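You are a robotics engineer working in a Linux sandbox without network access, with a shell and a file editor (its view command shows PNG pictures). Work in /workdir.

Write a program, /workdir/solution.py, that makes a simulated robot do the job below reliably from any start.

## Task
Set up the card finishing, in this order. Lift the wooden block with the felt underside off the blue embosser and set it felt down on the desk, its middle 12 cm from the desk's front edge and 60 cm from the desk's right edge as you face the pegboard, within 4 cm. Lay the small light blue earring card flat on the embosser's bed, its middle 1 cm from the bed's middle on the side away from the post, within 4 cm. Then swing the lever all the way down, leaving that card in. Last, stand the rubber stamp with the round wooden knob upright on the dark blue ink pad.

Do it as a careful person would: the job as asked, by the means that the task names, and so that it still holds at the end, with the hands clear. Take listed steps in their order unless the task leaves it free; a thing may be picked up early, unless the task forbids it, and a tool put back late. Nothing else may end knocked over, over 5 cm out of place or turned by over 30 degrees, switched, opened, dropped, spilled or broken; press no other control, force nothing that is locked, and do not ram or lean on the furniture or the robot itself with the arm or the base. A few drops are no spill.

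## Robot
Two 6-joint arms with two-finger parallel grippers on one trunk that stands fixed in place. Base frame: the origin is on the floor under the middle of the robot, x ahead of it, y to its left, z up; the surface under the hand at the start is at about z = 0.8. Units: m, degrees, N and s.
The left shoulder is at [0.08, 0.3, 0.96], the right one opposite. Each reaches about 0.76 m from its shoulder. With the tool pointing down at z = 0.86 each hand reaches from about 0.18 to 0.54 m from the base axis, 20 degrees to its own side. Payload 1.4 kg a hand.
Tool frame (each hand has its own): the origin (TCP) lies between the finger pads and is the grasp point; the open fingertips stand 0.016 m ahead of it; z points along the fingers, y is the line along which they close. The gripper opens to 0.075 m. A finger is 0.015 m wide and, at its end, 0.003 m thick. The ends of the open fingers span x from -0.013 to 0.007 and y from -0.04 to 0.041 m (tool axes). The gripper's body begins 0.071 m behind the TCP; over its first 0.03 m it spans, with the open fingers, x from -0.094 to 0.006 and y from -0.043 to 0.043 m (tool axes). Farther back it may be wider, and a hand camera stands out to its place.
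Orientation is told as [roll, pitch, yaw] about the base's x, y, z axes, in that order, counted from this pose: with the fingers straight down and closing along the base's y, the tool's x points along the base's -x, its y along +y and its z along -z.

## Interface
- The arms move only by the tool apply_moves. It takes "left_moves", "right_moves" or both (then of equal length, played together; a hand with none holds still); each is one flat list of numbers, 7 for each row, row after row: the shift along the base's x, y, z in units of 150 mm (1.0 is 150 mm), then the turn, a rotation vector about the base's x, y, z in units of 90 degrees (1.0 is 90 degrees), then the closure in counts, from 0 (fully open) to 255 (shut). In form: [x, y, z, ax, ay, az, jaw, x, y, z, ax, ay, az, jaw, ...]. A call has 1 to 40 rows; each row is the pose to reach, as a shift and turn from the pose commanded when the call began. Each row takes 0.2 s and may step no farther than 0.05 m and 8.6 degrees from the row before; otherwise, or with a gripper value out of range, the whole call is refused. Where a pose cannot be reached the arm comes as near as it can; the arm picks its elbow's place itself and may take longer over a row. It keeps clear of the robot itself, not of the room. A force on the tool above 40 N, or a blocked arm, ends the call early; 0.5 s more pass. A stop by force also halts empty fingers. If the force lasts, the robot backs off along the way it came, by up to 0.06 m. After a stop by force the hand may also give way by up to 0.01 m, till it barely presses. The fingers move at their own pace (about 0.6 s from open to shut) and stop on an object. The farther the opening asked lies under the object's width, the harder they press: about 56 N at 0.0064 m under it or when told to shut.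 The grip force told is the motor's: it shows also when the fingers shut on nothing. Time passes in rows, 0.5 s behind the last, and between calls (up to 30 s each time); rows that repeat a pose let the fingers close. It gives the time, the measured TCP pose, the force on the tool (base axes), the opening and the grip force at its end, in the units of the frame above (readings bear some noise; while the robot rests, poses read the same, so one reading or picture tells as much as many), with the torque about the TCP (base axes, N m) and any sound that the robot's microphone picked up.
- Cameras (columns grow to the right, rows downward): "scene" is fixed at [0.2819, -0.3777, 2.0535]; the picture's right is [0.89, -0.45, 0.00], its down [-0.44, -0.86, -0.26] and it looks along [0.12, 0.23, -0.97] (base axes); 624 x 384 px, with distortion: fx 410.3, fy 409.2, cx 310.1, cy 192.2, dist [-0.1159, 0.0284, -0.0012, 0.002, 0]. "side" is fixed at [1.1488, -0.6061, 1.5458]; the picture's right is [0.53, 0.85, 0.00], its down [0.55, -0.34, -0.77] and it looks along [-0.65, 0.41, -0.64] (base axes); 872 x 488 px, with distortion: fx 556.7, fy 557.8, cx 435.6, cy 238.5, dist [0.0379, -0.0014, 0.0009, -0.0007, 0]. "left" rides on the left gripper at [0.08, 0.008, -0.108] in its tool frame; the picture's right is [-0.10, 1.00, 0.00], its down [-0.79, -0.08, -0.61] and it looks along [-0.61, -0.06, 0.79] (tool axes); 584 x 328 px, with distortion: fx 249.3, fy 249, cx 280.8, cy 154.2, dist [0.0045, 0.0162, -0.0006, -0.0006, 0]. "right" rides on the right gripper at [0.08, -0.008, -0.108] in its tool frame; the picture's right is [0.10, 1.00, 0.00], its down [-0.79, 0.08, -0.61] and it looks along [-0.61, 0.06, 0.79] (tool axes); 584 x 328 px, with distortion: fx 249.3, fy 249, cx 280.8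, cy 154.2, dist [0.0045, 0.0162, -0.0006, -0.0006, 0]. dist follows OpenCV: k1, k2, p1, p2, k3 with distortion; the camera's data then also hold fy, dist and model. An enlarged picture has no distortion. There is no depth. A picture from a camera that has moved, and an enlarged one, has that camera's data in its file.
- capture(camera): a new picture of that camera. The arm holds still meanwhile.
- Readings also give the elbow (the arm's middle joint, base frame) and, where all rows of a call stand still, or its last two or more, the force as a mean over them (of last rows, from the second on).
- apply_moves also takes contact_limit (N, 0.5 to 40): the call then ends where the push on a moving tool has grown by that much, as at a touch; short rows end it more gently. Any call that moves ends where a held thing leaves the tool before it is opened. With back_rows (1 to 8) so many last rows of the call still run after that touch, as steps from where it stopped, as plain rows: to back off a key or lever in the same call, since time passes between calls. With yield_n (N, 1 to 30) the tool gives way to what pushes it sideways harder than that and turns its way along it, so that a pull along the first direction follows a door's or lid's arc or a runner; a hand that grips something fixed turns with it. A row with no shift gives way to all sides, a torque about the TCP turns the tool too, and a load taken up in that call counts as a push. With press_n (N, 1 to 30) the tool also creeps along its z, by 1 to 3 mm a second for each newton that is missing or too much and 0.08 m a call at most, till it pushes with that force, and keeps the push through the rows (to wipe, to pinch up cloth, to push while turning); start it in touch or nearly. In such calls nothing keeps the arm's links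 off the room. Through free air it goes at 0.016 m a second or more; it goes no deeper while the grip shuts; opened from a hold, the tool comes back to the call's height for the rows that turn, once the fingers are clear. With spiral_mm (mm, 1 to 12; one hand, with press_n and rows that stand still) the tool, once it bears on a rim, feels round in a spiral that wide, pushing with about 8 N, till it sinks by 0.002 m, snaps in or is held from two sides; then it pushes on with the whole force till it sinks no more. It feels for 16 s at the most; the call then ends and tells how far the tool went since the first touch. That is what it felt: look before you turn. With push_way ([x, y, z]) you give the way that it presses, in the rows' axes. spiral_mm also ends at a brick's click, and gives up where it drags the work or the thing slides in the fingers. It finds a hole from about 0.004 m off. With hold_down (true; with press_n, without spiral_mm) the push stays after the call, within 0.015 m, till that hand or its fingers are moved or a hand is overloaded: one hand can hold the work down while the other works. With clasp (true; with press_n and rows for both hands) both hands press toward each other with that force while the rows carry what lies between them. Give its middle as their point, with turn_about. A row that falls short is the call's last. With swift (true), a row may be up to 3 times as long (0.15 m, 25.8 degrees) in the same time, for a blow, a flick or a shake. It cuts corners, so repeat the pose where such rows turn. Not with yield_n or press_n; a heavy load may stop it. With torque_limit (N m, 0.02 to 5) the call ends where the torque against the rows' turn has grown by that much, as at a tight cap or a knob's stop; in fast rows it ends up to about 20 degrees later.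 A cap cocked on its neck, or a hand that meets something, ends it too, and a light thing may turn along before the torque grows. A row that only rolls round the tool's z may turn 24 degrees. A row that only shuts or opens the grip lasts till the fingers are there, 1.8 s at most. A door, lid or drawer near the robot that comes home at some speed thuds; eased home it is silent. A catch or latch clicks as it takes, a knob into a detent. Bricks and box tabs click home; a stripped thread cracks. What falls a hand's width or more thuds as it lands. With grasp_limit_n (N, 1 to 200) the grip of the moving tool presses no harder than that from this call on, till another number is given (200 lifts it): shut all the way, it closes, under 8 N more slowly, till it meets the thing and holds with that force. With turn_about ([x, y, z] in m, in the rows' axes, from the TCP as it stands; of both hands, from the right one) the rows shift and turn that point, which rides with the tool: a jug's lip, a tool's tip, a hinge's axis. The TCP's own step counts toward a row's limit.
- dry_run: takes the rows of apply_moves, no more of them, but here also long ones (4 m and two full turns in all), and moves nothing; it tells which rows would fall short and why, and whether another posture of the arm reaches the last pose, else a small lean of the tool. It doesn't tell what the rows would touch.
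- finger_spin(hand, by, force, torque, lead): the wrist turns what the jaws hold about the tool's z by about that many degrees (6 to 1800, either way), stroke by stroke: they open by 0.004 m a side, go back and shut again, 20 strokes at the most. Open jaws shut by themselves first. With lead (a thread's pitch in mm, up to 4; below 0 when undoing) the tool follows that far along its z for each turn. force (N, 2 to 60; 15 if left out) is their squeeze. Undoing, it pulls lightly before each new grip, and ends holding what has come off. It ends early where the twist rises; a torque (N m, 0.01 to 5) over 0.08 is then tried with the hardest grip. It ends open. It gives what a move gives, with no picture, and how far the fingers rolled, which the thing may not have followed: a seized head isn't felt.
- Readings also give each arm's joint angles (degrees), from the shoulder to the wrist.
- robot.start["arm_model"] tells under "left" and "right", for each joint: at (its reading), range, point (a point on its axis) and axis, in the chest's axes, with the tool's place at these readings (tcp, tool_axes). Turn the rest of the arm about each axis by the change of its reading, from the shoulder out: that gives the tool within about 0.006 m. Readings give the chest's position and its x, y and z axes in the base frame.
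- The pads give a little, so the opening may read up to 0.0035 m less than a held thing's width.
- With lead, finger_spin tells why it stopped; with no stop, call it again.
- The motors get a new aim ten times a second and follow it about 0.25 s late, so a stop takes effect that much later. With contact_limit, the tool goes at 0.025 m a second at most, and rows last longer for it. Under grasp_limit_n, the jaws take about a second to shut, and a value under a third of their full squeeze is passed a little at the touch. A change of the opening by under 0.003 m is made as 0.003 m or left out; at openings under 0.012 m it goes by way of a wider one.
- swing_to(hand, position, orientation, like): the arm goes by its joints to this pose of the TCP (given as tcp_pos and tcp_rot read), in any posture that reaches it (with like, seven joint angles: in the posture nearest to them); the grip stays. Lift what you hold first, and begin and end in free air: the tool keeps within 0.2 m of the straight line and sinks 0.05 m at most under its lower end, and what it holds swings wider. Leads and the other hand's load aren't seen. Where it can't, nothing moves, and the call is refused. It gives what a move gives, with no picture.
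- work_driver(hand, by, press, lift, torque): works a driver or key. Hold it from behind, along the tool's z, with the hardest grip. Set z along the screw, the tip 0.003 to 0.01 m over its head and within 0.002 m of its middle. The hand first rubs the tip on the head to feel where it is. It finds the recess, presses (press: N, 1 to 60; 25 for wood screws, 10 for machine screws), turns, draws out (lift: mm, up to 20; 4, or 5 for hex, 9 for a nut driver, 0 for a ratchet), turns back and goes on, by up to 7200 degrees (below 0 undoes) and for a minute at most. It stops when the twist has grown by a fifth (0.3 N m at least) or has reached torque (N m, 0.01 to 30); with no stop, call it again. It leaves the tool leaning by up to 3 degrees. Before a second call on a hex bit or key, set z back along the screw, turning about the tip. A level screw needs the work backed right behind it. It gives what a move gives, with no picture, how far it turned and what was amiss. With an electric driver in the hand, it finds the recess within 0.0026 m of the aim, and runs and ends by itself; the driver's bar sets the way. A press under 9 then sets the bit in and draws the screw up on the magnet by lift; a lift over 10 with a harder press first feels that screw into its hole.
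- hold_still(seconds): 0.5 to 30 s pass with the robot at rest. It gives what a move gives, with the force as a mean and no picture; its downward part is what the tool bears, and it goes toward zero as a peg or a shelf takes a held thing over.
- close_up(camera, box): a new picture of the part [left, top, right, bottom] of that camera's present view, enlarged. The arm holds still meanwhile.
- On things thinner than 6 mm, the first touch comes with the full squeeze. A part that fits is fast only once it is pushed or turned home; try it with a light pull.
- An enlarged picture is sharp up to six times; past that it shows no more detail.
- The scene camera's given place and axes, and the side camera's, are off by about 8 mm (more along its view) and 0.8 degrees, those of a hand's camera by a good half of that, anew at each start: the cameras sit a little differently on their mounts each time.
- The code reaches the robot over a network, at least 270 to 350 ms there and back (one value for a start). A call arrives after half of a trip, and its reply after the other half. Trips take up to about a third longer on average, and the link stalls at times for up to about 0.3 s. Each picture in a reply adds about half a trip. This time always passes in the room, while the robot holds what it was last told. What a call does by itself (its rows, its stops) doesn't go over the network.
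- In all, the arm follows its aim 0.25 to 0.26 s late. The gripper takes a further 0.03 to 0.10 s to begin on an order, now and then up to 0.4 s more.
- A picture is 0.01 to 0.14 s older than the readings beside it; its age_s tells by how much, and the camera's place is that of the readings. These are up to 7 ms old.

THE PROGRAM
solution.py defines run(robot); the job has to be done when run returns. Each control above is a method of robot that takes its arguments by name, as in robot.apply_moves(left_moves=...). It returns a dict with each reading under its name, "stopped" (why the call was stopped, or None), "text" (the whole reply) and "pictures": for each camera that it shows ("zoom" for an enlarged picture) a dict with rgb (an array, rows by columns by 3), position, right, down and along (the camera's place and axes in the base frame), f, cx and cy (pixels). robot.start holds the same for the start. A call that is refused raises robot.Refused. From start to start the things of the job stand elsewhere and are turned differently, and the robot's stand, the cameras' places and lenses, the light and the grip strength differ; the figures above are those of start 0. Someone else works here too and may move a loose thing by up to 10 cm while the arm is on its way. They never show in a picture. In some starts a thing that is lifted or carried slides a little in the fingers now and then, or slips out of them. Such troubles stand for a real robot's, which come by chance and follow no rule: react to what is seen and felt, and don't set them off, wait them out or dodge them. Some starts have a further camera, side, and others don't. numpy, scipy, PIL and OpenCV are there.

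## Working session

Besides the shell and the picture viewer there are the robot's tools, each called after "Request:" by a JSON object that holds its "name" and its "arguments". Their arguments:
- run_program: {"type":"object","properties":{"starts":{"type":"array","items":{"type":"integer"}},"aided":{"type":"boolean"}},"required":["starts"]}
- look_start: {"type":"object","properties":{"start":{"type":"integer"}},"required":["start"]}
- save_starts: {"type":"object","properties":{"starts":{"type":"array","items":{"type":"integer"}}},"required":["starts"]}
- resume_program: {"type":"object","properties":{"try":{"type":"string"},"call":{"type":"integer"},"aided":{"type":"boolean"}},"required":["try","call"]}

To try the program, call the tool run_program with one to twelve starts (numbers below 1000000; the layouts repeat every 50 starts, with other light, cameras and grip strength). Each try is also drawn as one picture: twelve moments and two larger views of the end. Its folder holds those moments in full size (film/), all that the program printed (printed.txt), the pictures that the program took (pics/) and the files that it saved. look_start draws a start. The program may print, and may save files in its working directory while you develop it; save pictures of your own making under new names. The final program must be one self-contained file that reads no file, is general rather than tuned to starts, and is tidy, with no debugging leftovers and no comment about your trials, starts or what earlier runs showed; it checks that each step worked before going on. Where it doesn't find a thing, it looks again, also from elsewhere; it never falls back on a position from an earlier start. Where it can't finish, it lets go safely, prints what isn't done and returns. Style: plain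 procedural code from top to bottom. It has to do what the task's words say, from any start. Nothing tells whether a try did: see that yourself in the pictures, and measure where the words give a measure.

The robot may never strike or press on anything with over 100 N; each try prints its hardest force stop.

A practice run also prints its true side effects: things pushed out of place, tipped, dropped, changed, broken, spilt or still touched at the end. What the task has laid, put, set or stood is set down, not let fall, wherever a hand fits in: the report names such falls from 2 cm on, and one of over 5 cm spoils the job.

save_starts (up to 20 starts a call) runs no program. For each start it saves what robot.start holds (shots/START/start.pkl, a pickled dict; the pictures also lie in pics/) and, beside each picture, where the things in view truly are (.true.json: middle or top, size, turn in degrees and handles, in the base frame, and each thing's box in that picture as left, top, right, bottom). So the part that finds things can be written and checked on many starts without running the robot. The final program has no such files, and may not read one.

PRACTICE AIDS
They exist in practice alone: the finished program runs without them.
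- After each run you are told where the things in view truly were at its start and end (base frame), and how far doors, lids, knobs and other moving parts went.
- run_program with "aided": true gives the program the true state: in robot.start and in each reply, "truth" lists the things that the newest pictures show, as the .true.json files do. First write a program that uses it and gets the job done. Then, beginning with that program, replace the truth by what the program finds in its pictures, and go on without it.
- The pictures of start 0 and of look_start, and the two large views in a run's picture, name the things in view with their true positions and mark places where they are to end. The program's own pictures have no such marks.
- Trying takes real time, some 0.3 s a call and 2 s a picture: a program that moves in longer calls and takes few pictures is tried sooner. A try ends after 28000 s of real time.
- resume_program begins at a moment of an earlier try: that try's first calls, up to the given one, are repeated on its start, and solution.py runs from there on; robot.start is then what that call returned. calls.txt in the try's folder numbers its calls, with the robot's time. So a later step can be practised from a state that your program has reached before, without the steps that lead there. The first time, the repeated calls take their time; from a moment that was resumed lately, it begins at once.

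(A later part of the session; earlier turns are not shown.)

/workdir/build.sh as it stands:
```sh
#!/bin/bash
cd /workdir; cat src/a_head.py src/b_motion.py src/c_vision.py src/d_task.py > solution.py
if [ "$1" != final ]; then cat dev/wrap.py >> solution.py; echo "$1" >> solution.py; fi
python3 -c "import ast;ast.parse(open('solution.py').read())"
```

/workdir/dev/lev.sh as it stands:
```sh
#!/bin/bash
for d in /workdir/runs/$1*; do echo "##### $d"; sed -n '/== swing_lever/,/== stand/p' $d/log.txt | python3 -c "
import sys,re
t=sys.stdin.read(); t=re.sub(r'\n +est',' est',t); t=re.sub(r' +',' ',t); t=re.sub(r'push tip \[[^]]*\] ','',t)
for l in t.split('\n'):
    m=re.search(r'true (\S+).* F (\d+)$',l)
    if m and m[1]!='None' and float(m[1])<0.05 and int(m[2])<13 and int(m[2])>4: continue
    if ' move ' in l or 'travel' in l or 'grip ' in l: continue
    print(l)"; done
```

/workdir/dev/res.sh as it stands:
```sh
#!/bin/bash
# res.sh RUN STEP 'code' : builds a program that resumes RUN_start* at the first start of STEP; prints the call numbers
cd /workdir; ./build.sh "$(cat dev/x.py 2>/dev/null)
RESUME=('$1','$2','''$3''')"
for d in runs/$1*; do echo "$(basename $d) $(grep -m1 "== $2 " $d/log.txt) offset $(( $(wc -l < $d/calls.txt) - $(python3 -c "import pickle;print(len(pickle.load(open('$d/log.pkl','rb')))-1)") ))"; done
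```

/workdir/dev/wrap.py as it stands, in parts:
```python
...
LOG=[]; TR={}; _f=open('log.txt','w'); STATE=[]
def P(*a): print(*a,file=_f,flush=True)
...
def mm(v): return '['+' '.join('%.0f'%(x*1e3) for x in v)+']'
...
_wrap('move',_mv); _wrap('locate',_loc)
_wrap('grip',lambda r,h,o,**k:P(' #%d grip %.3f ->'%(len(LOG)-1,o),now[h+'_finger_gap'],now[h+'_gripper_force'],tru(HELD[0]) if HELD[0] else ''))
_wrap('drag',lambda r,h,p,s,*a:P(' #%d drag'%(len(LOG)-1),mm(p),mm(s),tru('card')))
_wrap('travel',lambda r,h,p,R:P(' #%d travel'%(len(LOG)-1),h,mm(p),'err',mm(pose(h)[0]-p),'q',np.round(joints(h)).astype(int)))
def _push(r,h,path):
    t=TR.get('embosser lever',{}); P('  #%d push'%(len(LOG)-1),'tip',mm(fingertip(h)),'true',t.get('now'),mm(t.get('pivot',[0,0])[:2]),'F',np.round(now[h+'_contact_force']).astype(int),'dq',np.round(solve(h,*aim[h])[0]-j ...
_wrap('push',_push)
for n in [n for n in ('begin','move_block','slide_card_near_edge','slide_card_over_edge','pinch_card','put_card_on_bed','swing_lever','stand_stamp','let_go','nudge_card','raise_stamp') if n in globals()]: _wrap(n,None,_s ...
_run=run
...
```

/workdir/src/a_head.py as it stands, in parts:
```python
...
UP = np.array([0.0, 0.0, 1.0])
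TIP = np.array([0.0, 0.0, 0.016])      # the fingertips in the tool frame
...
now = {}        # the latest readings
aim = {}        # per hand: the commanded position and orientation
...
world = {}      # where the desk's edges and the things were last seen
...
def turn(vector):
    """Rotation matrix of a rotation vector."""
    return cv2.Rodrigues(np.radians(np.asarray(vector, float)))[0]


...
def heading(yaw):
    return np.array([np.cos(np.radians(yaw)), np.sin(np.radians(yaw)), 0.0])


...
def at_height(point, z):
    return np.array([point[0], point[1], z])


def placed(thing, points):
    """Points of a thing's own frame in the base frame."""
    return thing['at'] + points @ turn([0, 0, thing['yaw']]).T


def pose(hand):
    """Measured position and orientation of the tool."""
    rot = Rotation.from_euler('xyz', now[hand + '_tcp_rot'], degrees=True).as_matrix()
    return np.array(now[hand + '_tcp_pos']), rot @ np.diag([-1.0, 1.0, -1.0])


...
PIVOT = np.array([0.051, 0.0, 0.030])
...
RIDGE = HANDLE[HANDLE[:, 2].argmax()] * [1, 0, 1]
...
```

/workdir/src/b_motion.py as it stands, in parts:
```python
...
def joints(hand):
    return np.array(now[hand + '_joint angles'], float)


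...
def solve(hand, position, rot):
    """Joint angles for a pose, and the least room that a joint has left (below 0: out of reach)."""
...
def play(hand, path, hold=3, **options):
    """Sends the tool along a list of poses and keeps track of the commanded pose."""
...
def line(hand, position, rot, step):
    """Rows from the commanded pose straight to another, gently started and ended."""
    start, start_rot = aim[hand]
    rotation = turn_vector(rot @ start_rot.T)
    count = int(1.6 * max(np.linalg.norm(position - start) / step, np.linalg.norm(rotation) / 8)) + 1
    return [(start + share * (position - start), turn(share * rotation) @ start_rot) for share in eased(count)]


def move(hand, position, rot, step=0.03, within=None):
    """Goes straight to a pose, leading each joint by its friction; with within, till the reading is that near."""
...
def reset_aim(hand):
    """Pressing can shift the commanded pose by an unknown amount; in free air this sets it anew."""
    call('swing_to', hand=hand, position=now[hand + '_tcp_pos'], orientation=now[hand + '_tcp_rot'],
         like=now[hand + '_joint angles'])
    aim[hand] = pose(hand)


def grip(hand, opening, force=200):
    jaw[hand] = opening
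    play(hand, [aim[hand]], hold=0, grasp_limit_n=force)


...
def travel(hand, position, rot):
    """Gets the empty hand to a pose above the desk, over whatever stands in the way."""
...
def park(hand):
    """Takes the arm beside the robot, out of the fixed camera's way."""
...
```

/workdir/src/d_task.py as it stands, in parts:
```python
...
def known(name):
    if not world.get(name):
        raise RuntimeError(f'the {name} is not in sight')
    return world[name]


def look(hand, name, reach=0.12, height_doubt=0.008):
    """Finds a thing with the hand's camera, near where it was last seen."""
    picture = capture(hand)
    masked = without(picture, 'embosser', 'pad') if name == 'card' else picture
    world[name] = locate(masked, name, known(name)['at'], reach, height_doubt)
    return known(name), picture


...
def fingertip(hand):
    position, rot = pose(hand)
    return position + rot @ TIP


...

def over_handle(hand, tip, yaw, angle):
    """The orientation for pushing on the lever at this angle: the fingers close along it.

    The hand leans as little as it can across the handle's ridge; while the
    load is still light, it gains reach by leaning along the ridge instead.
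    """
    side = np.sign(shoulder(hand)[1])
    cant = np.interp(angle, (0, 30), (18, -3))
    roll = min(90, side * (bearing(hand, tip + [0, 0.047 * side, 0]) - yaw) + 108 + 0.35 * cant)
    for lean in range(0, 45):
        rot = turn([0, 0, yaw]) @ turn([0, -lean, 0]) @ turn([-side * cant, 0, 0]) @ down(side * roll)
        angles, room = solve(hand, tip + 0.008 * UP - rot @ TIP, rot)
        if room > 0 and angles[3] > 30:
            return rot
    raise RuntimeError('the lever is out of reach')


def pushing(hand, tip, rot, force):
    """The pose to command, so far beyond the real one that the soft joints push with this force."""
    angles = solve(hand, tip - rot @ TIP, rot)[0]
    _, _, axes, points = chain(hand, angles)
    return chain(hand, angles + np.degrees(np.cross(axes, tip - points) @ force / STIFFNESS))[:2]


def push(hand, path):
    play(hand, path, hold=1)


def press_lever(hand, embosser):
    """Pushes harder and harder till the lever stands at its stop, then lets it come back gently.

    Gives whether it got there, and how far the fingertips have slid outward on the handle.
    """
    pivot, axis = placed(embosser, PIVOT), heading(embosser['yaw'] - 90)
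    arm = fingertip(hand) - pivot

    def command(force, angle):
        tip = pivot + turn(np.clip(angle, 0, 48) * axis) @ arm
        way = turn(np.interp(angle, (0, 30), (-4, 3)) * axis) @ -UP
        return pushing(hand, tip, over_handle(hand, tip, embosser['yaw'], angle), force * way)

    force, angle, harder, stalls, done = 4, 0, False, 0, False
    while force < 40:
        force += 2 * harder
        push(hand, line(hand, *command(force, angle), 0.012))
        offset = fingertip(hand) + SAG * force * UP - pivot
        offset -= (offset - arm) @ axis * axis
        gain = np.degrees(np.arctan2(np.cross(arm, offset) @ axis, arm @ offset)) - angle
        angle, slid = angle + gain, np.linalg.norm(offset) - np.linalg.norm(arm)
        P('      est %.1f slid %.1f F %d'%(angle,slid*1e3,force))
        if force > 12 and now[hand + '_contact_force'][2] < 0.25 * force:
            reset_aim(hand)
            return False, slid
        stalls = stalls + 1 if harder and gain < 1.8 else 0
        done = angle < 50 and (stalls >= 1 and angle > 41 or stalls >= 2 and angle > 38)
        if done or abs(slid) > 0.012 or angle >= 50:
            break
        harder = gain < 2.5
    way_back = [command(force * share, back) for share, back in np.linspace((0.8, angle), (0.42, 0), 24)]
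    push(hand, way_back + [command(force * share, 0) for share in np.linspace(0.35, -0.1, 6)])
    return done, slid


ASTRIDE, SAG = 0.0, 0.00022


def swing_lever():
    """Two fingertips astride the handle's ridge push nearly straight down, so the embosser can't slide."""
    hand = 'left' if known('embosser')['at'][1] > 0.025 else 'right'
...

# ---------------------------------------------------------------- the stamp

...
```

View /workdir/dev/m1.png

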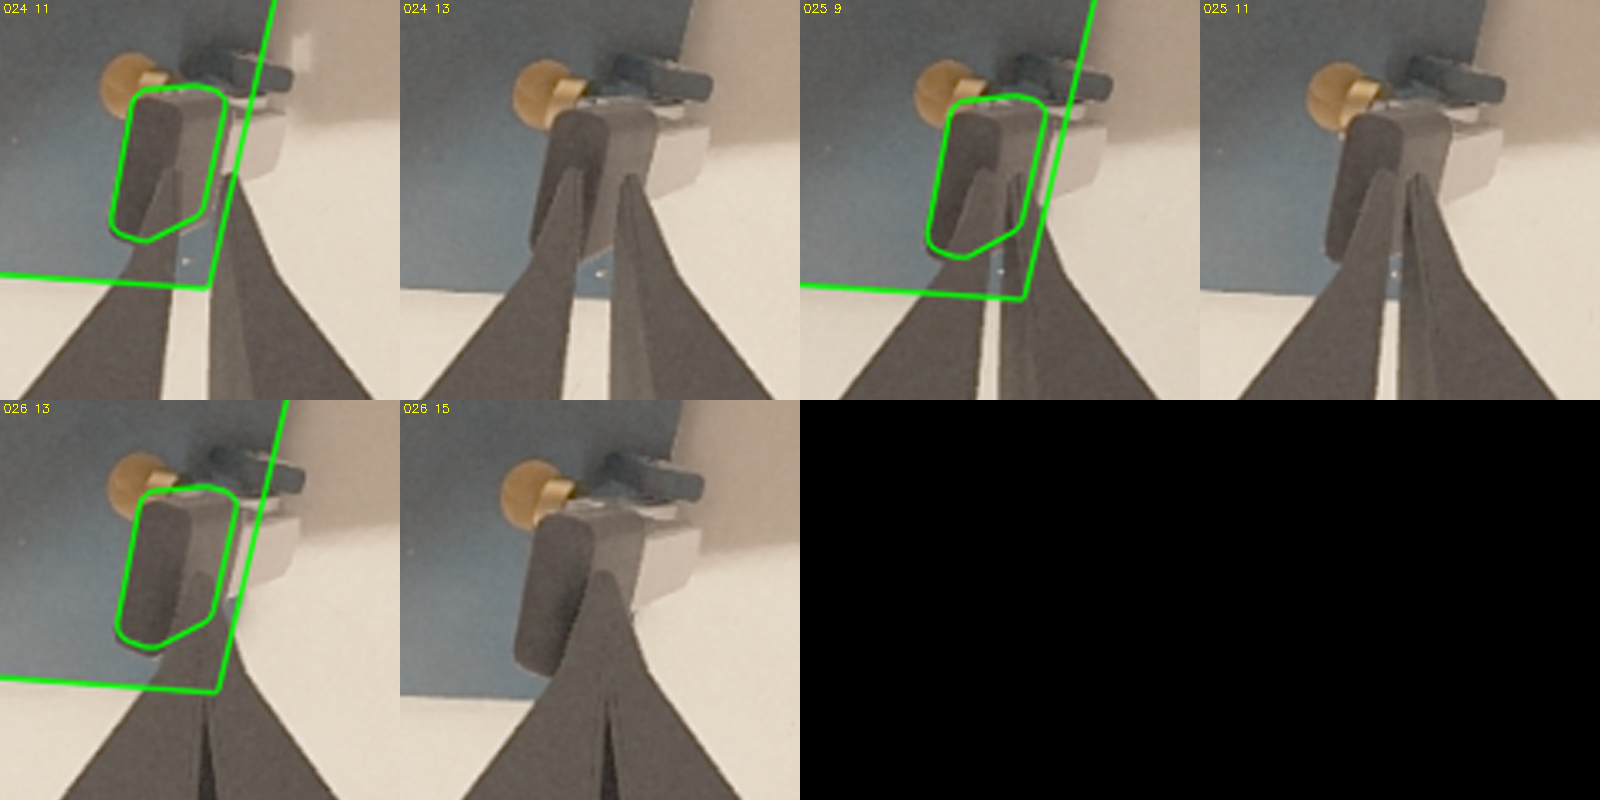

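```bash
cd /workdir && sed -i 's/ASTRIDE, SAG = 0.0,/ASTRIDE, SAG = 0.0055,/' src/d_task.py && cat > dev/x.py <<'E'
def seat(hand,limit=200):
    grip(hand,0.02); grip(hand, ASTRIDE, limit)
    ridge = placed(world['embosser'], RIDGE)
    rot = over_handle(hand, ridge + 0.04 * UP, world['embosser']['yaw'], 0)
    travel(hand, ridge + 0.04 * UP - rot @ TIP, rot)
    for height in (0.02, 0.012, -0.004):
        embosser, _ = look(hand, 'embosser', 0.12 if height > 0.015 else 0.02)
        ridge = placed(embosser, RIDGE)
        rot = over_handle(hand, ridge + max(height, 0.012) * UP, embosser['yaw'], 0)
        move(hand, ridge + height * UP - rot @ TIP, rot, step=0.008, within=0.002 if height > 0 else None)
    return embosser
def off(hand,embosser):
    tip = at_height(fingertip(hand), placed(embosser,RIDGE)[2] + 0.035)
    rot = over_handle(hand, tip, embosser['yaw'], 0)
    try: play(hand, line(hand, aim[hand][0] + tip - rot @ TIP - pose(hand)[0], rot, 0.015))
    except RuntimeError: play(hand, line(hand, tip - rot @ TIP, rot, 0.015))
    reset_aim(hand)
def one_call(hand,embosser,f0,f1):
    pivot, axis = placed(embosser, PIVOT), heading(embosser['yaw'] - 90)
    arm = fingertip(hand) - pivot
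    def command(force, angle):
        tip = pivot + turn(np.clip(angle, 0, 48) * axis) @ arm
        way = turn(np.interp(angle, (0, 30), (-4, 3)) * axis) @ -UP
        return pushing(hand, tip, over_handle(hand, tip, embosser['yaw'], angle), force * way)
    push(hand,[command(f,0) for f in np.linspace(2,f0,10)]+[command(f,a) for f,a in np.linspace((f0,0),(f1,45),28)])
    push(hand,[command(f1+2,45)])
    push(hand,[command(f*f1,a) for f,a in np.linspace((.8,45),(.42,0),24)]+[command(f*f1,0) for f in np.linspace(.35,-.1,6)])
def exps(which):
    hand = 'left' if known('embosser')['at'][1] > 0.025 else 'right'
    for w in which:
        P('== EXP',w)
        e=seat(hand,3 if w=='limit' else 200)
        try:
            if w=='limit': P(press_lever(hand,e))
            else: one_call(hand,e,16,29)
        except RuntimeError as x: P('ERR')
        off(hand,e)
E
dev/res.sh 022 swing_lever 'exps(["one","limit"])' >/dev/null; sed -i "s#sed -n '/== swing_lever/,/== stand/p'#sed -n '/== swing_lever\\\\|== EXP/,/== stand/p'#; s/or 'grip ' in l/or 'grip ' in l or ' sees ' in l/" dev/lev.sh; cat dev/lev.sh | head -3
```

```text
#!/bin/bash
for d in /workdir/runs/$1*; do echo "##### $d"; sed -n '/== swing_lever\|== EXP/,/== stand/p' $d/log.txt | python3 -c "
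import sys,re
```

Request:
{"name": "resume_program", "arguments": {"try": "022_start0", "call": 34, "aided": true}}

```text
start 0: the program ran to its end; ended at 94 s after 2 calls; force stops 0; side effects: none; picture: runs/027_start0/film.png
truly, at the start (base frame, m): felt wiping block middle [0.545, -0.045, 0.829], turned -90.0 degrees; desk front top [0.48, -0.05, 0.8], turned -90.0 degrees; earring card middle [0.431, -0.15, 0.8], turned -35.0 degrees; embosser bed top [0.56, 0.0, 0.812], turned -90.0 degrees; embosser lever middle [0.584, 0.0, 0.88], turned to -0.0 degrees (shut 0.0, open 45.0); rubber stamp middle [0.478, 0.204, 0.839], turned 108.0 degrees; ink pad middle [0.38, 0.093, 0.807], turned 147.0 degrees; blue jar lid middle [0.665, 0.315, 0.867], turned -90.0 degrees; blue bead jar middle [0.665, 0.315, 0.835], turned -90.0 degrees; red jar lid middle [0.665, 0.24, 0.867], turned -90.0 degrees; red bead jar middle [0.665, 0.24, 0.835], turned -90.0 degrees; white jar lid middle [0.665, 0.39, 0.867], turned -90.0 degrees; white bead jar middle [0.665, 0.39, 0.835], turned -90.0 degrees; bangle middle [0.67, 0.48, 0.803], turned -90.0 degrees; card embosser middle [0.565, 0.0, 0.821], turned -90.0 degrees; wide shallow drawer middle [0.543, -0.039, 0.698], slid to 0.0 (shut 0.0, open 0.36)
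truly, at the end (base frame, m): felt wiping block middle [0.469, -0.238, 0.817], turned -91.0 degrees; desk front top [0.48, -0.05, 0.8], turned -90.0 degrees; earring card middle [0.431, -0.15, 0.8], turned -35.0 degrees; embosser bed top [0.56, 0.0, 0.812], turned -90.0 degrees; embosser lever middle [0.584, 0.0, 0.88], turned to -0.0 degrees (shut 0.0, open 45.0); rubber stamp middle [0.478, 0.204, 0.839], turned 108.0 degrees; ink pad middle [0.38, 0.093, 0.807], turned 147.0 degrees
truly, parts that move: embosser lever turns from 0 (shut) to 45 (open) degrees: -0 at the start, -0 to -0 on the way, -0 at the end; wide shallow drawer slides from 0 (shut) to 360 (open) mm: 0 at the start, 0 to 0 on the way, 0 at the end
FAILED
```

```bash
cd /workdir && dev/lev.sh 027 | cut -c1-130
```

```text
##### /workdir/runs/027_start0
== EXP one
ost recent call last):
 File "solution.py", line 1123, in run
 ARGS=s['args']; exec(steps,globals(),{'ARGS':ARGS})
 ~~~~^^^^^^^^^^^^^^^^^^^^^^^^^^^^^^^
 File "<string>", line 1, in <module>
 File "solution.py", line 1165, in exps
 e=seat(hand,3 if w=='limit' else 200)
 File "solution.py", line 1135, in seat
 grip(hand,0.02); grip(hand, ASTRIDE, limit)
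 ~~~~^^^^^^^^^^^^^^^^^^^^^^
 File "solution.py", line 1087, in g
 if after: after(r,*a,**k)
 ~~~~~^^^^^^^^^^
TypeError: <lambda>() takes 3 positional arguments but 4 were given

END t=94 card[431 -150 800] y-35 t0 block[469 -238 817] y-91 t0 pad[380 93 807] y147 t0 stamp[478 204 839] y108 t0 
```

```bash
cd /workdir && sed -i "s/_wrap('grip',lambda r,h,o,\*\*k:/_wrap('grip',lambda r,h,o,*a,**k:/" dev/wrap.py && dev/res.sh 022 swing_lever 'exps(["one","limit"])' >/dev/null
```

```text
(no output)
```

Request:
{"name": "resume_program", "arguments": {"try": "022_start0", "call": 34, "aided": true}}

```text
start 0: the program ran to its end; ended at 197 s after 48 calls; force stops 0; side effects: none; picture: runs/028_start0/film.png
truly, at the start (base frame, m): felt wiping block middle [0.545, -0.045, 0.829], turned -90.0 degrees; desk front top [0.48, -0.05, 0.8], turned -90.0 degrees; earring card middle [0.431, -0.15, 0.8], turned -35.0 degrees; embosser bed top [0.56, 0.0, 0.812], turned -90.0 degrees; embosser lever middle [0.584, 0.0, 0.88], turned to -0.0 degrees (shut 0.0, open 45.0); rubber stamp middle [0.478, 0.204, 0.839], turned 108.0 degrees; ink pad middle [0.38, 0.093, 0.807], turned 147.0 degrees; blue jar lid middle [0.665, 0.315, 0.867], turned -90.0 degrees; blue bead jar middle [0.665, 0.315, 0.835], turned -90.0 degrees; red jar lid middle [0.665, 0.24, 0.867], turned -90.0 degrees; red bead jar middle [0.665, 0.24, 0.835], turned -90.0 degrees; white jar lid middle [0.665, 0.39, 0.867], turned -90.0 degrees; white bead jar middle [0.665, 0.39, 0.835], turned -90.0 degrees; bangle middle [0.67, 0.48, 0.803], turned -90.0 degrees; card embosser middle [0.565, 0.0, 0.821], turned -90.0 degrees; wide shallow drawer middle [0.543, -0.039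, 0.698], slid to 0.0 (shut 0.0, open 0.36)
truly, at the end (base frame, m): felt wiping block middle [0.469, -0.238, 0.817], turned -91.0 degrees; desk front top [0.48, -0.05, 0.8], turned -90.0 degrees; earring card middle [0.431, -0.15, 0.8], turned -35.0 degrees; embosser bed top [0.56, 0.0, 0.812], turned -90.0 degrees; embosser lever middle [0.584, 0.0, 0.88], turned to -0.0 degrees (shut 0.0, open 45.0); rubber stamp middle [0.478, 0.204, 0.839], turned 108.0 degrees; ink pad middle [0.38, 0.093, 0.807], turned 147.0 degrees; card embosser middle [0.565, 0.0, 0.821], turned -90.0 degrees; wide shallow drawer middle [0.543, -0.039, 0.698], slid to 0.0 (shut 0.0, open 0.36); red jar lid middle [0.665, 0.24, 0.867], turned -90.0 degrees; red bead jar middle [0.665, 0.24, 0.835], turned -90.0 degrees; blue jar lid middle [0.665, 0.315, 0.867], turned -90.0 degrees; blue bead jar middle [0.665, 0.315, 0.835], turned -90.0 degrees; pliers middle [0.808, -0.222, 0.808], turned -82.0 degrees; resin pendant middle [0.78, 0.24, 0.803], turned 0.0 degrees; index card middle [0.895, -0.06, 0.801], turned -90.0 degrees
truly, parts that move: embosser lever turns from 0 (shut) to 45 (open) degrees: -0 at the start, -0 to 45 on the way, -0 at the end; wide shallow drawer slides from 0 (shut) to 360 (open) mm: 0 at the start, 0 to 0 on the way, 0 at the end; spray bottle trigger turns from 0 (shut) to 20 (open) degrees: -0 at the start, -0 to -0 on the way, -0 at the end
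```

```bash
cd /workdir && dev/lev.sh 028 | cut -c1-130
```

```text
##### /workdir/runs/028_start0
== EXP one
 #15 true 45.0 [616 0] F [-2 -1 26] dq [6 0 2] g 5.9 0
 #16 true 45.0 [616 0] F [-3 -1 26] dq [6 1 3] g 5.9 0
 #17 true -0.0 [616 0] F [5 2 0] dq [-1 0 0] g 5.9 0
== EXP limit
 #36 true -0.0 [616 0] F [-3 -1 1] dq [0 1 0] g 5.9 0 est 2.7 slid -0.6 F 4
 #37 true -0.0 [616 0] F [6 1 6] dq [0 2 1] g 5.9 1 est 3.3 slid -0.6 F 4
 #42 true 0.0 [616 0] F [ 1 0 13] dq [1 8 3] g 6.3 2 est 4.6 slid -0.7 F 14
 #43 true 1.6 [616 0] F [-4 -3 12] dq [3 8 4] g 6.6 3 est 6.0 slid -0.8 F 16
 #44 true 5.5 [616 0] F [ 1 0 16] dq [3 8 4] g 6.9 4 est 9.7 slid -0.5 F 18
 #45 true 9.1 [616 0] F [ 1 -1 15] dq [3 8 4] g 7.3 6 est 12.9 slid -0.4 F 18
#46 STOPPED stopped in row 2 (right hand): the held thing left the tool; the commanded pose is now the measured one
ERR
END t=197 card[431 -150 800] y-35 t0 block[469 -238 817] y-91 t0 pad[380 93 807] y147 t0 stamp[478 204 839] y108 t0 embosser[565 0
```

```bash
cd /workdir && rm dev/x.py && python3 - <<'E'
s=open('src/d_task.py').read()
a=s.index('def push(hand, path):'); b=s.index('# ---------------------------------------------------------------- the stamp')
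s=s[:a]+'''def press_lever(hand, embosser):
    """Swings the lever to its stop in one stroke and lets it come back gently; gives whether it got there."""
    pivot, axis = placed(embosser, PIVOT), heading(embosser['yaw'] - 90)
    arm = fingertip(hand) - pivot

    def command(force, angle):
        tip = pivot + turn(np.clip(angle, 0, 48) * axis) @ arm
        way = turn(np.interp(angle, (0, 30), (-4, 3)) * axis) @ -UP
        return pushing(hand, tip, over_handle(hand, tip, embosser['yaw'], angle), force * way)

    def progress(force):
        """The lever's angle, and how far the fingertips have slid along it."""
        offset = fingertip(hand) + SAG * force * UP - pivot
        offset -= (offset - arm) @ axis * axis
        return (np.degrees(np.arctan2(np.cross(arm, offset) @ axis, arm @ offset)),
                np.linalg.norm(offset) - np.linalg.norm(arm))

    def stroke(*stations):
        play(hand, [command(*station) for station in np.vstack(stations)], hold=1)

    force, stalls = 8, 0
    play(hand, line(hand, *command(force, 0), 0.008))
    angle, slid = progress(force)
    P('   seat est %.1f slid %.1f'%(angle,slid*1e3),levlog(hand))
    if abs(slid) > 0.005:
        return False
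    arm, force = turn(min(angle, 4) * axis) @ arm, 28
    stroke(np.linspace((9, 0), (16, 0), 7), np.linspace((16, 0), (force, 45), 30))
    angle, slid = progress(force)
    P('   stroke est %.1f slid %.1f'%(angle,slid*1e3),levlog(hand))
    while stalls < 2 and force < 38 and abs(slid) < 0.012 and angle < 52:
        if now[hand + '_contact_force'][2] < 0.25 * force:
            reset_aim(hand)
            return False
        force, before = force + 2, angle
        play(hand, line(hand, *command(force, angle), 0.012), hold=1)
        angle, slid = progress(force)
        stalls = stalls + 1 if angle < before + 1.5 else 0
        P('   F %d est %.1f slid %.1f'%(force,angle,slid*1e3),levlog(hand))
    stroke(np.linspace((0.95 * force, angle), (21, angle), 7), np.linspace((21, angle), (12, 0), 24),
           np.linspace((10, 0), (-3, 0), 6))
    P('   back',levlog(hand))
    return stalls == 2 and 37 < angle < 52


def swing_lever():
    """Two fingertips astride the handle's ridge push nearly straight down, so the embosser can't slide."""
    hand = 'left' if known('embosser')['at'][1] > 0.025 else 'right'
    park('right' if hand == 'left' else 'left')
    grip(hand, ASTRIDE)
    inward = 0
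    for _ in range(3):
        ridge = placed(world['embosser'], RIDGE)
        rot = over_handle(hand, ridge + 0.04 * UP, world['embosser']['yaw'], 0)
        travel(hand, ridge + 0.04 * UP - rot @ TIP, rot)
        for height in (0.02, 0.012, -0.004):
            embosser, _ = look(hand, 'embosser', 0.12 if height > 0.015 else 0.02)
            ridge = placed(embosser, RIDGE + [inward, 0, 0])
            rot = over_handle(hand, ridge + max(height, 0.012) * UP, embosser['yaw'], 0)
            move(hand, ridge + height * UP - rot @ TIP, rot, step=0.008, within=0.002 if height > 0 else None)
        done = press_lever(hand, embosser)
        inward += -0.003 if (fingertip(hand) - ridge) @ heading(embosser['yaw']) > 0.003 else 0.003
        tip = at_height(fingertip(hand), ridge[2] + 0.025)
        rot = over_handle(hand, tip, embosser['yaw'], 0)
        play(hand, line(hand, tip - rot @ TIP, rot, 0.015))
        reset_aim(hand)
        P('REACHED',done)
        if done:
            return
    raise RuntimeError('the lever does not go all the way down')


'''+s[b:]
s=s.replace('''def over_handle(''','''ASTRIDE = 0.006      # the opening with which the fingertips sit astride the handle's ridge
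SAG = 0.00022        # by how many metres a newton the readings overrate a push downward


def over_handle(''')
open('src/d_task.py','w').write(s)
s=open('dev/wrap.py').read()
a=s.index('def _push('); b=s.index('for n in [n for n')
s=s[:a]+'''def levlog(h):
    t=TR.get('embosser lever',{}); return '| #%d true %s %s F %s dq %s g %.1f %.0f'%(len(LOG)-1,t.get('now'),mm(t.get('pivot',[0,0])[:2]),np.round(now[h+'_contact_force']).astype(int),np.round(solve(h,*aim[h])[0]-joints(h)).astype(int)[[3,4,5]],now[h+'_finger_gap']*1e3,now[h+'_gripper_force'])
'''+s[b:]
open('dev/wrap.py','w').write(s)
E
cat > dev/lev.sh <<'E'
#!/bin/bash
for d in /workdir/runs/$1*; do echo "##### $d"; grep -E "^   (seat|stroke|F |back)|REACHED|STOPPED|Error" $d/log.txt | tr -s ' '; done
E
./build.sh "ONLY='begin();move_block();swing_lever();stand_stamp()'"; grep -l "held thing" runs/00*/log.txt runs/00*/printed.txt; grep -h -A3 "held thing" runs/006*/log.txt runs/007*/log.txt | cut -c1-250 | head -20
```

```text
runs/007_start2/log.txt
runs/007_start3/log.txt
go err [125.5 121.1  -6.2] [-0.3  0.9 -6.9] #64 [0.4975, 0.2551, 0.8948] [-0.2, -14.1, 2.2] F [-0.5, -0.1, 0.3] gap 0.0 14.9 stopped in row 5 (left hand): the held thing left the tool; the commanded pose is now the measured one
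   >> rubber stamp [0.511, 0.265, 0.839] 82.0 0 None
   >> ink pad [0.372, 0.134, 0.807] -87.0 0 None
--
go err [3.5 1.8 7.1] [-1.   0.3  0.5] #64 [0.4145, 0.1958, 0.9081] [-0.1, -16.0, -102.5] F [0.7, 0.9, -0.5] gap 0.0215 0.0 stopped in row 16 (left hand): the held thing left the tool; the commanded pose is now the measured one
   >> rubber stamp [0.416, 0.203, 0.854] 170.0 0 None
   >> ink pad [0.411, 0.194, 0.807] 165.0 0 None
down #66 [0.4121, 0.1859, 0.9023] [0.4, -16.2, -103.0] F [2.0, -0.1, 1.8] gap 0.0 0.6 None
```

Request:
{"name": "run_program", "arguments": {"starts": [20,8,35,10], "aided": true}}

```text
start 20: the program ran to its end; ended at 39 s after 16 calls; force stops 0; side effects: none; picture: runs/029_start20/film.png
truly, at the start (base frame, m): felt wiping block middle [0.445, -0.045, 0.829], turned -90.0 degrees; desk front top [0.38, -0.05, 0.8], turned -90.0 degrees; earring card middle [0.51, -0.172, 0.8], turned 176.0 degrees; embosser bed top [0.46, 0.0, 0.812], turned -90.0 degrees; embosser lever middle [0.484, 0.0, 0.88], turned to -0.0 degrees (shut 0.0, open 45.0); rubber stamp middle [0.432, 0.203, 0.839], turned 148.0 degrees; ink pad middle [0.327, 0.051, 0.807], turned -177.0 degrees; blue jar lid middle [0.565, 0.315, 0.867], turned -90.0 degrees; blue bead jar middle [0.565, 0.315, 0.835], turned -90.0 degrees; red jar lid middle [0.565, 0.24, 0.867], turned -90.0 degrees; red bead jar middle [0.565, 0.24, 0.835], turned -90.0 degrees; white jar lid middle [0.565, 0.39, 0.867], turned -90.0 degrees; white bead jar middle [0.565, 0.39, 0.835], turned -90.0 degrees; bangle middle [0.57, 0.48, 0.803], turned -90.0 degrees; index card middle [0.565, -0.52, 0.801], turned -90.0 degrees; resin pendant middle [0.68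, 0.295, 0.803], turned 0.0 degrees
truly, at the end (base frame, m): felt wiping block middle [0.445, -0.045, 0.829], turned -90.0 degrees; desk front top [0.38, -0.05, 0.8], turned -90.0 degrees; earring card middle [0.51, -0.172, 0.8], turned 176.0 degrees; embosser bed top [0.46, 0.0, 0.812], turned -90.0 degrees; embosser lever middle [0.484, 0.0, 0.88], turned to -0.0 degrees (shut 0.0, open 45.0); rubber stamp middle [0.432, 0.203, 0.839], turned 148.0 degrees; ink pad middle [0.327, 0.051, 0.807], turned -177.0 degrees; card embosser middle [0.465, 0.0, 0.821], turned -90.0 degrees; wide shallow drawer middle [0.443, -0.039, 0.698], slid to 0.0 (shut 0.0, open 0.36); pliers middle [0.708, -0.222, 0.808], turned -82.0 degrees; red jar lid middle [0.565, 0.24, 0.867], turned -90.0 degrees; red bead jar middle [0.565, 0.24, 0.835], turned -90.0 degrees; index card middle [0.795, -0.06, 0.801], turned -90.0 degrees; tare key middle [0.789, -0.27, 0.818], slid to -0.0 (shut 0.0, open 0.002); resin pendant middle [0.68, 0.24, 0.803], turned 0.0 degrees; blue jar lid middle [0.565, 0.315, 0.867], turned -90.0 degrees
truly, parts that move: embosser lever turns from 0 (shut) to 45 (open) degrees: -0 at the start, -0 to -0 on the way, -0 at the end; wide shallow drawer slides from 0 (shut) to 360 (open) mm: 0 at the start, 0 to 0 on the way, 0 at the end; right top drawer slides from 0 (shut) to 360 (open) mm: 0 at the start, 0 to 0 on the way, 0 at the end; tare key slides from 0 (shut) to 2 (open) mm: -0 at the start, -0 to -0 on the way, -0 at the end; counter plus key slides from 0 (shut) to 2 (open) mm: -0 at the start, -0 to -0 on the way, -0 at the end
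FAILED

start 8: the program ran to its end; ended at 116 s after 45 calls; force stops 0; side effects: embosser lever is still touched; picture: runs/029_start8/film.png
truly, at the start (base frame, m): felt wiping block middle [0.545, -0.095, 0.829], turned -90.0 degrees; desk front top [0.48, -0.1, 0.8], turned -90.0 degrees; earring card middle [0.432, -0.2, 0.8], turned -142.0 degrees; embosser bed top [0.56, -0.05, 0.812], turned -90.0 degrees; embosser lever middle [0.584, -0.05, 0.88], turned to -0.0 degrees (shut 0.0, open 45.0); rubber stamp middle [0.542, 0.149, 0.839], turned -165.0 degrees; ink pad middle [0.374, 0.089, 0.807], turned -58.0 degrees; blue jar lid middle [0.665, 0.265, 0.867], turned -90.0 degrees; white jar lid middle [0.665, 0.34, 0.867], turned -90.0 degrees; blue bead jar middle [0.665, 0.265, 0.835], turned -90.0 degrees; white bead jar middle [0.665, 0.34, 0.835], turned -90.0 degrees; red jar lid middle [0.665, 0.19, 0.867], turned -90.0 degrees; red bead jar middle [0.665, 0.19, 0.835], turned -90.0 degrees; card embosser middle [0.565, -0.05, 0.821], turned -90.0 degrees; bangle middle [0.67, 0.43, 0.803], turned -90.0 degrees; wide shallow drawer middle [0.543, -0.089, 0.698], slid to 0.0 (shut 0.0, open 0.36)
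truly, at the end (base frame, m): felt wiping block middle [0.45, -0.3, 0.817], turned -91.0 degrees; desk front top [0.48, -0.1, 0.8], turned -90.0 degrees; earring card middle [0.432, -0.2, 0.8], turned -142.0 degrees; embosser bed top [0.56, -0.05, 0.812], turned -90.0 degrees; embosser lever middle [0.578, -0.05, 0.876], turned to 7.4 degrees (shut 0.0, open 45.0); rubber stamp middle [0.542, 0.149, 0.839], turned -165.0 degrees; ink pad middle [0.374, 0.089, 0.807], turned -58.0 degrees; card embosser middle [0.565, -0.05, 0.821], turned -90.0 degrees; wide shallow drawer middle [0.543, -0.089, 0.698], slid to 0.0 (shut 0.0, open 0.36); red jar lid middle [0.665, 0.19, 0.867], turned -90.0 degrees; red bead jar middle [0.665, 0.19, 0.835], turned -90.0 degrees; blue jar lid middle [0.665, 0.265, 0.867], turned -90.0 degrees; pliers middle [0.808, -0.272, 0.808], turned -82.0 degrees; blue bead jar middle [0.665, 0.265, 0.835], turned -90.0 degrees; resin pendant middle [0.78, 0.19, 0.803], turned 0.0 degrees; index card middle [0.895, -0.11, 0.801], turned -90.0 degrees
truly, parts that move: embosser lever turns from 0 (shut) to 45 (open) degrees: -0 at the start, -0 to 45 on the way, 7.4 at the end; wide shallow drawer slides from 0 (shut) to 360 (open) mm: 0 at the start, 0 to 0 on the way, 0 at the end; tare key slides from 0 (shut) to 2 (open) mm: -0 at the start, -0 to -0 on the way, -0 at the end; right top drawer slides from 0 (shut) to 360 (open) mm: 0 at the start, 0 to 0 on the way, 0 at the end; counter plus key slides from 0 (shut) to 2 (open) mm: -0 at the start, -0 to -0 on the way, -0 at the end; spray bottle trigger turns from 0 (shut) to 20 (open) degrees: -0 at the start, -0 to -0 on the way, -0 at the end
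FAILED

start 35: the program ran to its end; ended at 179 s after 68 calls; force stops 0; side effects: none; picture: runs/029_start35/film.png
truly, at the start (base frame, m): felt wiping block middle [0.545, 0.005, 0.829], turned -90.0 degrees; desk front top [0.48, 0.0, 0.8], turned -90.0 degrees; earring card middle [0.605, -0.11, 0.8], turned -74.0 degrees; embosser bed top [0.56, 0.05, 0.812], turned -90.0 degrees; embosser lever middle [0.584, 0.05, 0.88], turned to -0.0 degrees (shut 0.0, open 45.0); rubber stamp middle [0.514, 0.169, 0.839], turned 45.0 degrees; ink pad middle [0.386, 0.275, 0.807], turned -44.0 degrees; red jar lid middle [0.665, 0.29, 0.867], turned -90.0 degrees; red bead jar middle [0.665, 0.29, 0.835], turned -90.0 degrees; blue jar lid middle [0.665, 0.365, 0.867], turned -90.0 degrees; blue bead jar middle [0.665, 0.365, 0.835], turned -90.0 degrees; white jar lid middle [0.665, 0.44, 0.867], turned -90.0 degrees; white bead jar middle [0.665, 0.44, 0.835], turned -90.0 degrees; card embosser middle [0.565, 0.05, 0.821], turned -90.0 degrees; index card middle [0.665, -0.47, 0.801], turned -90.0 degrees; bangle middle [0.67, 0.53, 0.803], turned -90.0 degrees
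truly, at the end (base frame, m): felt wiping block middle [0.444, -0.196, 0.817], turned -89.0 degrees; desk front top [0.48, 0.0, 0.8], turned -90.0 degrees; earring card middle [0.605, -0.11, 0.8], turned -74.0 degrees; embosser bed top [0.56, 0.05, 0.812], turned -90.0 degrees; embosser lever middle [0.584, 0.05, 0.88], turned to -0.0 degrees (shut 0.0, open 45.0); rubber stamp middle [0.401, 0.277, 0.854], turned 134.0 degrees; ink pad middle [0.386, 0.275, 0.807], turned -44.0 degrees; red jar lid middle [0.665, 0.29, 0.867], turned -90.0 degrees; red bead jar middle [0.665, 0.29, 0.835], turned -90.0 degrees; blue jar lid middle [0.665, 0.365, 0.867], turned -90.0 degrees; card embosser middle [0.565, 0.05, 0.821], turned -90.0 degrees; blue bead jar middle [0.665, 0.365, 0.835], turned -90.0 degrees; white jar lid middle [0.665, 0.44, 0.867], turned -90.0 degrees; white bead jar middle [0.665, 0.44, 0.835], turned -90.0 degrees; wide shallow drawer middle [0.543, 0.011, 0.698], slid to 0.0 (shut 0.0, open 0.36); bangle middle [0.67, 0.53, 0.803], turned -90.0 degrees
truly, parts that move: embosser lever turns from 0 (shut) to 45 (open) degrees: -0 at the start, -0 to 45 on the way, -0 at the end; right top drawer slides from 0 (shut) to 360 (open) mm: 0 at the start, 0 to 0 on the way, 0 at the end; wide shallow drawer slides from 0 (shut) to 360 (open) mm: 0 at the start, 0 to 0 on the way, 0 at the end; tare key slides from 0 (shut) to 2 (open) mm: -0 at the start, -0 to -0 on the way, -0 at the end; spray bottle trigger turns from 0 (shut) to 20 (open) degrees: -0 at the start, -0 to -0 on the way, -0 at the end

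start 10: the program ran to its end; ended at 182 s after 71 calls; force stops 0; side effects: none; picture: runs/029_start10/film.png
truly, at the start (base frame, m): felt wiping block middle [0.445, -0.095, 0.829], turned -90.0 degrees; desk front top [0.38, -0.1, 0.8], turned -90.0 degrees; earring card middle [0.281, -0.259, 0.8], turned 102.0 degrees; embosser bed top [0.46, -0.05, 0.812], turned -90.0 degrees; embosser lever middle [0.484, -0.05, 0.88], turned to -0.0 degrees (shut 0.0, open 45.0); rubber stamp middle [0.365, 0.24, 0.839], turned 24.0 degrees; ink pad middle [0.328, 0.098, 0.807], turned 178.0 degrees; blue jar lid middle [0.565, 0.265, 0.867], turned -90.0 degrees; white jar lid middle [0.565, 0.34, 0.867], turned -90.0 degrees; blue bead jar middle [0.565, 0.265, 0.835], turned -90.0 degrees; white bead jar middle [0.565, 0.34, 0.835], turned -90.0 degrees; red jar lid middle [0.565, 0.19, 0.867], turned -90.0 degrees; red bead jar middle [0.565, 0.19, 0.835], turned -90.0 degrees; bangle middle [0.57, 0.43, 0.803], turned -90.0 degrees; card embosser middle [0.465, -0.05, 0.821], turned -90.0 degrees; wide shallow drawer middle [0.443, -0.089, 0.698], slid to 0.0 (shut 0.0, open 0.36)
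truly, at the end (base frame, m): felt wiping block middle [0.359, -0.308, 0.817], turned -120.0 degrees; desk front top [0.38, -0.1, 0.8], turned -90.0 degrees; earring card middle [0.281, -0.259, 0.8], turned 102.0 degrees; embosser bed top [0.46, -0.05, 0.812], turned -90.0 degrees; embosser lever middle [0.484, -0.05, 0.88], turned to -0.0 degrees (shut 0.0, open 45.0); rubber stamp middle [0.331, 0.074, 0.854], turned 0.0 degrees; ink pad middle [0.328, 0.098, 0.807], turned 178.0 degrees; card embosser middle [0.465, -0.05, 0.821], turned -90.0 degrees; red jar lid middle [0.565, 0.19, 0.867], turned -90.0 degrees; red bead jar middle [0.565, 0.19, 0.835], turned -90.0 degrees; blue jar lid middle [0.565, 0.265, 0.867], turned -90.0 degrees; wide shallow drawer middle [0.443, -0.089, 0.698], slid to 0.0 (shut 0.0, open 0.36); blue bead jar middle [0.565, 0.265, 0.835], turned -90.0 degrees; white jar lid middle [0.565, 0.34, 0.867], turned -90.0 degrees; white bead jar middle [0.565, 0.34, 0.835], turned -90.0 degrees; resin pendant middle [0.68, 0.19, 0.803], turned 0.0 degrees
truly, parts that move: embosser lever turns from 0 (shut) to 45 (open) degrees: -0 at the start, -0 to 45 on the way, -0 at the end; wide shallow drawer slides from 0 (shut) to 360 (open) mm: 0 at the start, 0 to 0 on the way, 0 at the end; tare key slides from 0 (shut) to 2 (open) mm: -0 at the start, -0 to -0 on the way, -0 at the end; right top drawer slides from 0 (shut) to 360 (open) mm: 0 at the start, 0 to 0 on the way, 0 at the end; spray bottle trigger turns from 0 (shut) to 20 (open) degrees: -0 at the start, -0 to -0 on the way, -0 at the end; left top drawer slides from 0 (shut) to 360 (open) mm: 0 at the start, 0 to 0 on the way, 0 at the end
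```

```bash
cd /workdir && dev/lev.sh 029; for d in runs/029*; do echo $d; sed -n '/== stand/,$p' $d/log.txt | cut -c1-150; done
```

```text
##### /workdir/runs/029_start10
 seat est 0.7 slid -1.0 | #45 true -0.0 [516 -50] F [-1 -1 5] dq [1 3 3] g 6.2 2
 stroke est 44.5 slid 6.4 | #46 true 45.0 [516 -50] F [-4 -3 24] dq [ 4 -1 7] g 6.2 0
 F 30 est 45.6 slid 7.6 | #47 true 45.0 [516 -50] F [-3 0 25] dq [ 4 -1 7] g 6.2 0
 F 32 est 46.3 slid 7.7 | #48 true 45.0 [516 -50] F [-3 -1 28] dq [ 5 -1 7] g 6.2 0
 back | #49 true -0.0 [516 -50] F [ 1 1 -2] dq [-1 0 0] g 6.5 0
REACHED True
##### /workdir/runs/029_start20
 raise RuntimeError('no way to get the hand there')
RuntimeError: no way to get the hand there
##### /workdir/runs/029_start35
 seat est -0.3 slid 1.0 | #40 true -0.0 [616 50] F [-1 0 8] dq [2 3 3] g 6.2 2
 stroke est 43.4 slid 8.0 | #41 true 45.0 [616 50] F [-4 2 26] dq [ 4 -2 5] g 5.6 0
 F 30 est 43.5 slid 7.6 | #42 true 45.0 [616 50] F [-6 3 27] dq [ 3 -1 6] g 5.6 0
 F 32 est 43.4 slid 8.0 | #43 true 45.0 [616 50] F [-2 2 30] dq [ 4 -2 6] g 5.6 0
 back | #44 true -0.0 [616 50] F [ 9 -3 6] dq [ 8 -6 -19] g 6.2 2
REACHED True
##### /workdir/runs/029_start8
 seat est 0.6 slid -0.6 | #40 true -0.0 [616 -50] F [3 2 8] dq [2 3 3] g 5.3 2
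 stroke est 44.5 slid 0.1 | #41 true 45.0 [616 -50] F [-2 -1 24] dq [5 0 6] g 4.8 0
 F 30 est 44.4 slid 0.3 | #42 true 45.0 [616 -50] F [-2 -1 25] dq [5 0 7] g 4.8 0
 F 32 est 46.0 slid 0.2 | #43 true 45.0 [616 -50] F [-3 -1 27] dq [5 0 7] g 4.8 0
 F 34 est 46.5 slid 0.3 | #44 true 45.0 [616 -50] F [ 1 0 30] dq [5 0 7] g 4.8 0
#45 STOPPED stopped in row 3 (right hand): the arm was blocked (hand on something outside); the commanded pose is now the measured one
 raise RuntimeError(reply['stopped'])
RuntimeError: stopped in row 3 (right hand): the arm was blocked (hand on something outside); the commanded pose is now the measured one
runs/029_start10
== stand_stamp #51 t=133
 #53 travel right [112 -595 1000] err [1 0 -3] q [-80   7   0  92  71  90   0]
 #54 scene sees block NONE
 #55 grip 0.055 -> 0.0549 0.0 stamp[365 240 839] y24 t0
 #57 travel left [344 254 940] err [-1 -0 -2] q [  9   5   0 108  57  90  -1]
 #58 left sees stamp [361 238 803] y21 tilt -1 -1 a0.97 v1.00 err [-4 -2 3] yaw -3
 #59 move [353 240 911] err [-1 1 -3] 1  
 #60 left sees stamp [360 238 801] y22 tilt -2 -1 a0.99 v1.00 err [-5 -2 1] yaw -2
 #61 move [360 238 862] err [-1 -0 -1] 1 * 
 #62 grip 0.000 -> 0.0301 28.1 stamp[365 239 839] y24 t0
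 #63 move [358 238 886] err [1 1 0] 0  stamp[365 239 867] y24 t0
 #64 move [335 153 886] err [-1 2 -3] 1  stamp[340 156 863] y0 t0
 #65 left sees pad [324 71 794] y-4 tilt 5 -2 a0.91 v0.84 err [-4 -27 -6] yaw -2
 #66 move [322 72 878] err [-1 0 -2] 1 * stamp[330 74 855] y0 t1
 #67 move [322 72 856] err [0 -0 17] 0  stamp[331 74 854] y0 t1
 #69 grip 0.055 -> 0.0552 0.1 stamp[331 74 854] y0 t0
 #70 move [314 78 934] err [-0 -0 0] 0  
 #71 left sees stamp [325 70 819] y-1 tilt -2 0 a0.98 v1.00 err [-6 -4 4] yaw -1
END t=182 card[281 -259 800] y102 t0 block[359 -308 817] y-120 t0 pad[328 98 807] y178 t0 stamp[331 74 854] y0 t0 embosser[465 -50 821] y-90 t0
runs/029_start20
runs/029_start35
== stand_stamp #46 t=122
 #49 travel left [112 595 1000] err [0 -0 -1] q [-80   7   0  92  72  90   0]
 #50 scene sees block [502 175 812] y45 tilt -0 -0 a0.95 v1.00 err [58 371 12] yaw -46
 #51 grip 0.055 -> 0.0546 0.0 stamp[514 169 839] y45 t0
 #53 travel left [497 189 940] err [-1 1 3] q [ 15  43   0  53  76  84 -38]
 #54 left sees stamp [510 179 804] y47 tilt 2 6 a0.93 v1.00 err [-4 10 4] yaw 2
 #55 move [505 186 912] err [-1 1 -1] 0  
 #56 left sees stamp [509 181 803] y47 tilt 1 5 a0.93 v1.00 err [-5 12 3] yaw 2
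 #57 move [509 181 864] err [-2 -0 -1] 0 * 
 #58 grip 0.000 -> 0.0302 28.4 stamp[513 168 839] y46 t0
 #59 move [507 180 888] err [-0 -0 -1] 1  stamp[512 168 864] y45 t0
 #60 move [418 255 888] err [1 -1 0] 0  stamp[428 254 867] y133 t7
 #61 left sees pad [385 282 791] y-43 tilt -1 4 a0.82 v0.80 err [-1 7 -9] yaw 1
 #63 move [385 280 877] err [1 1 1] 1 * stamp[397 281 858] y133 t7
 #64 move [385 280 855] err [7 -5 16] 3  stamp[401 277 854] y134 t0
 #66 grip 0.055 -> 0.0549 0.2 stamp[401 277 854] y134 t0
 #67 move [385 268 930] err [-0 -1 2] 0  
 #68 left sees stamp [393 274 815] y-46 tilt 2 4 a0.99 v1.00 err [-8 -3 -0] yaw -0
END t=178 card[605 -110 800] y-74 t0 block[444 -196 817] y-89 t0 pad[386 275 807] y-44 t0 stamp[401 277 854] y134 t0 embosser[565 50 821] y-90 t0
runs/029_start8
```

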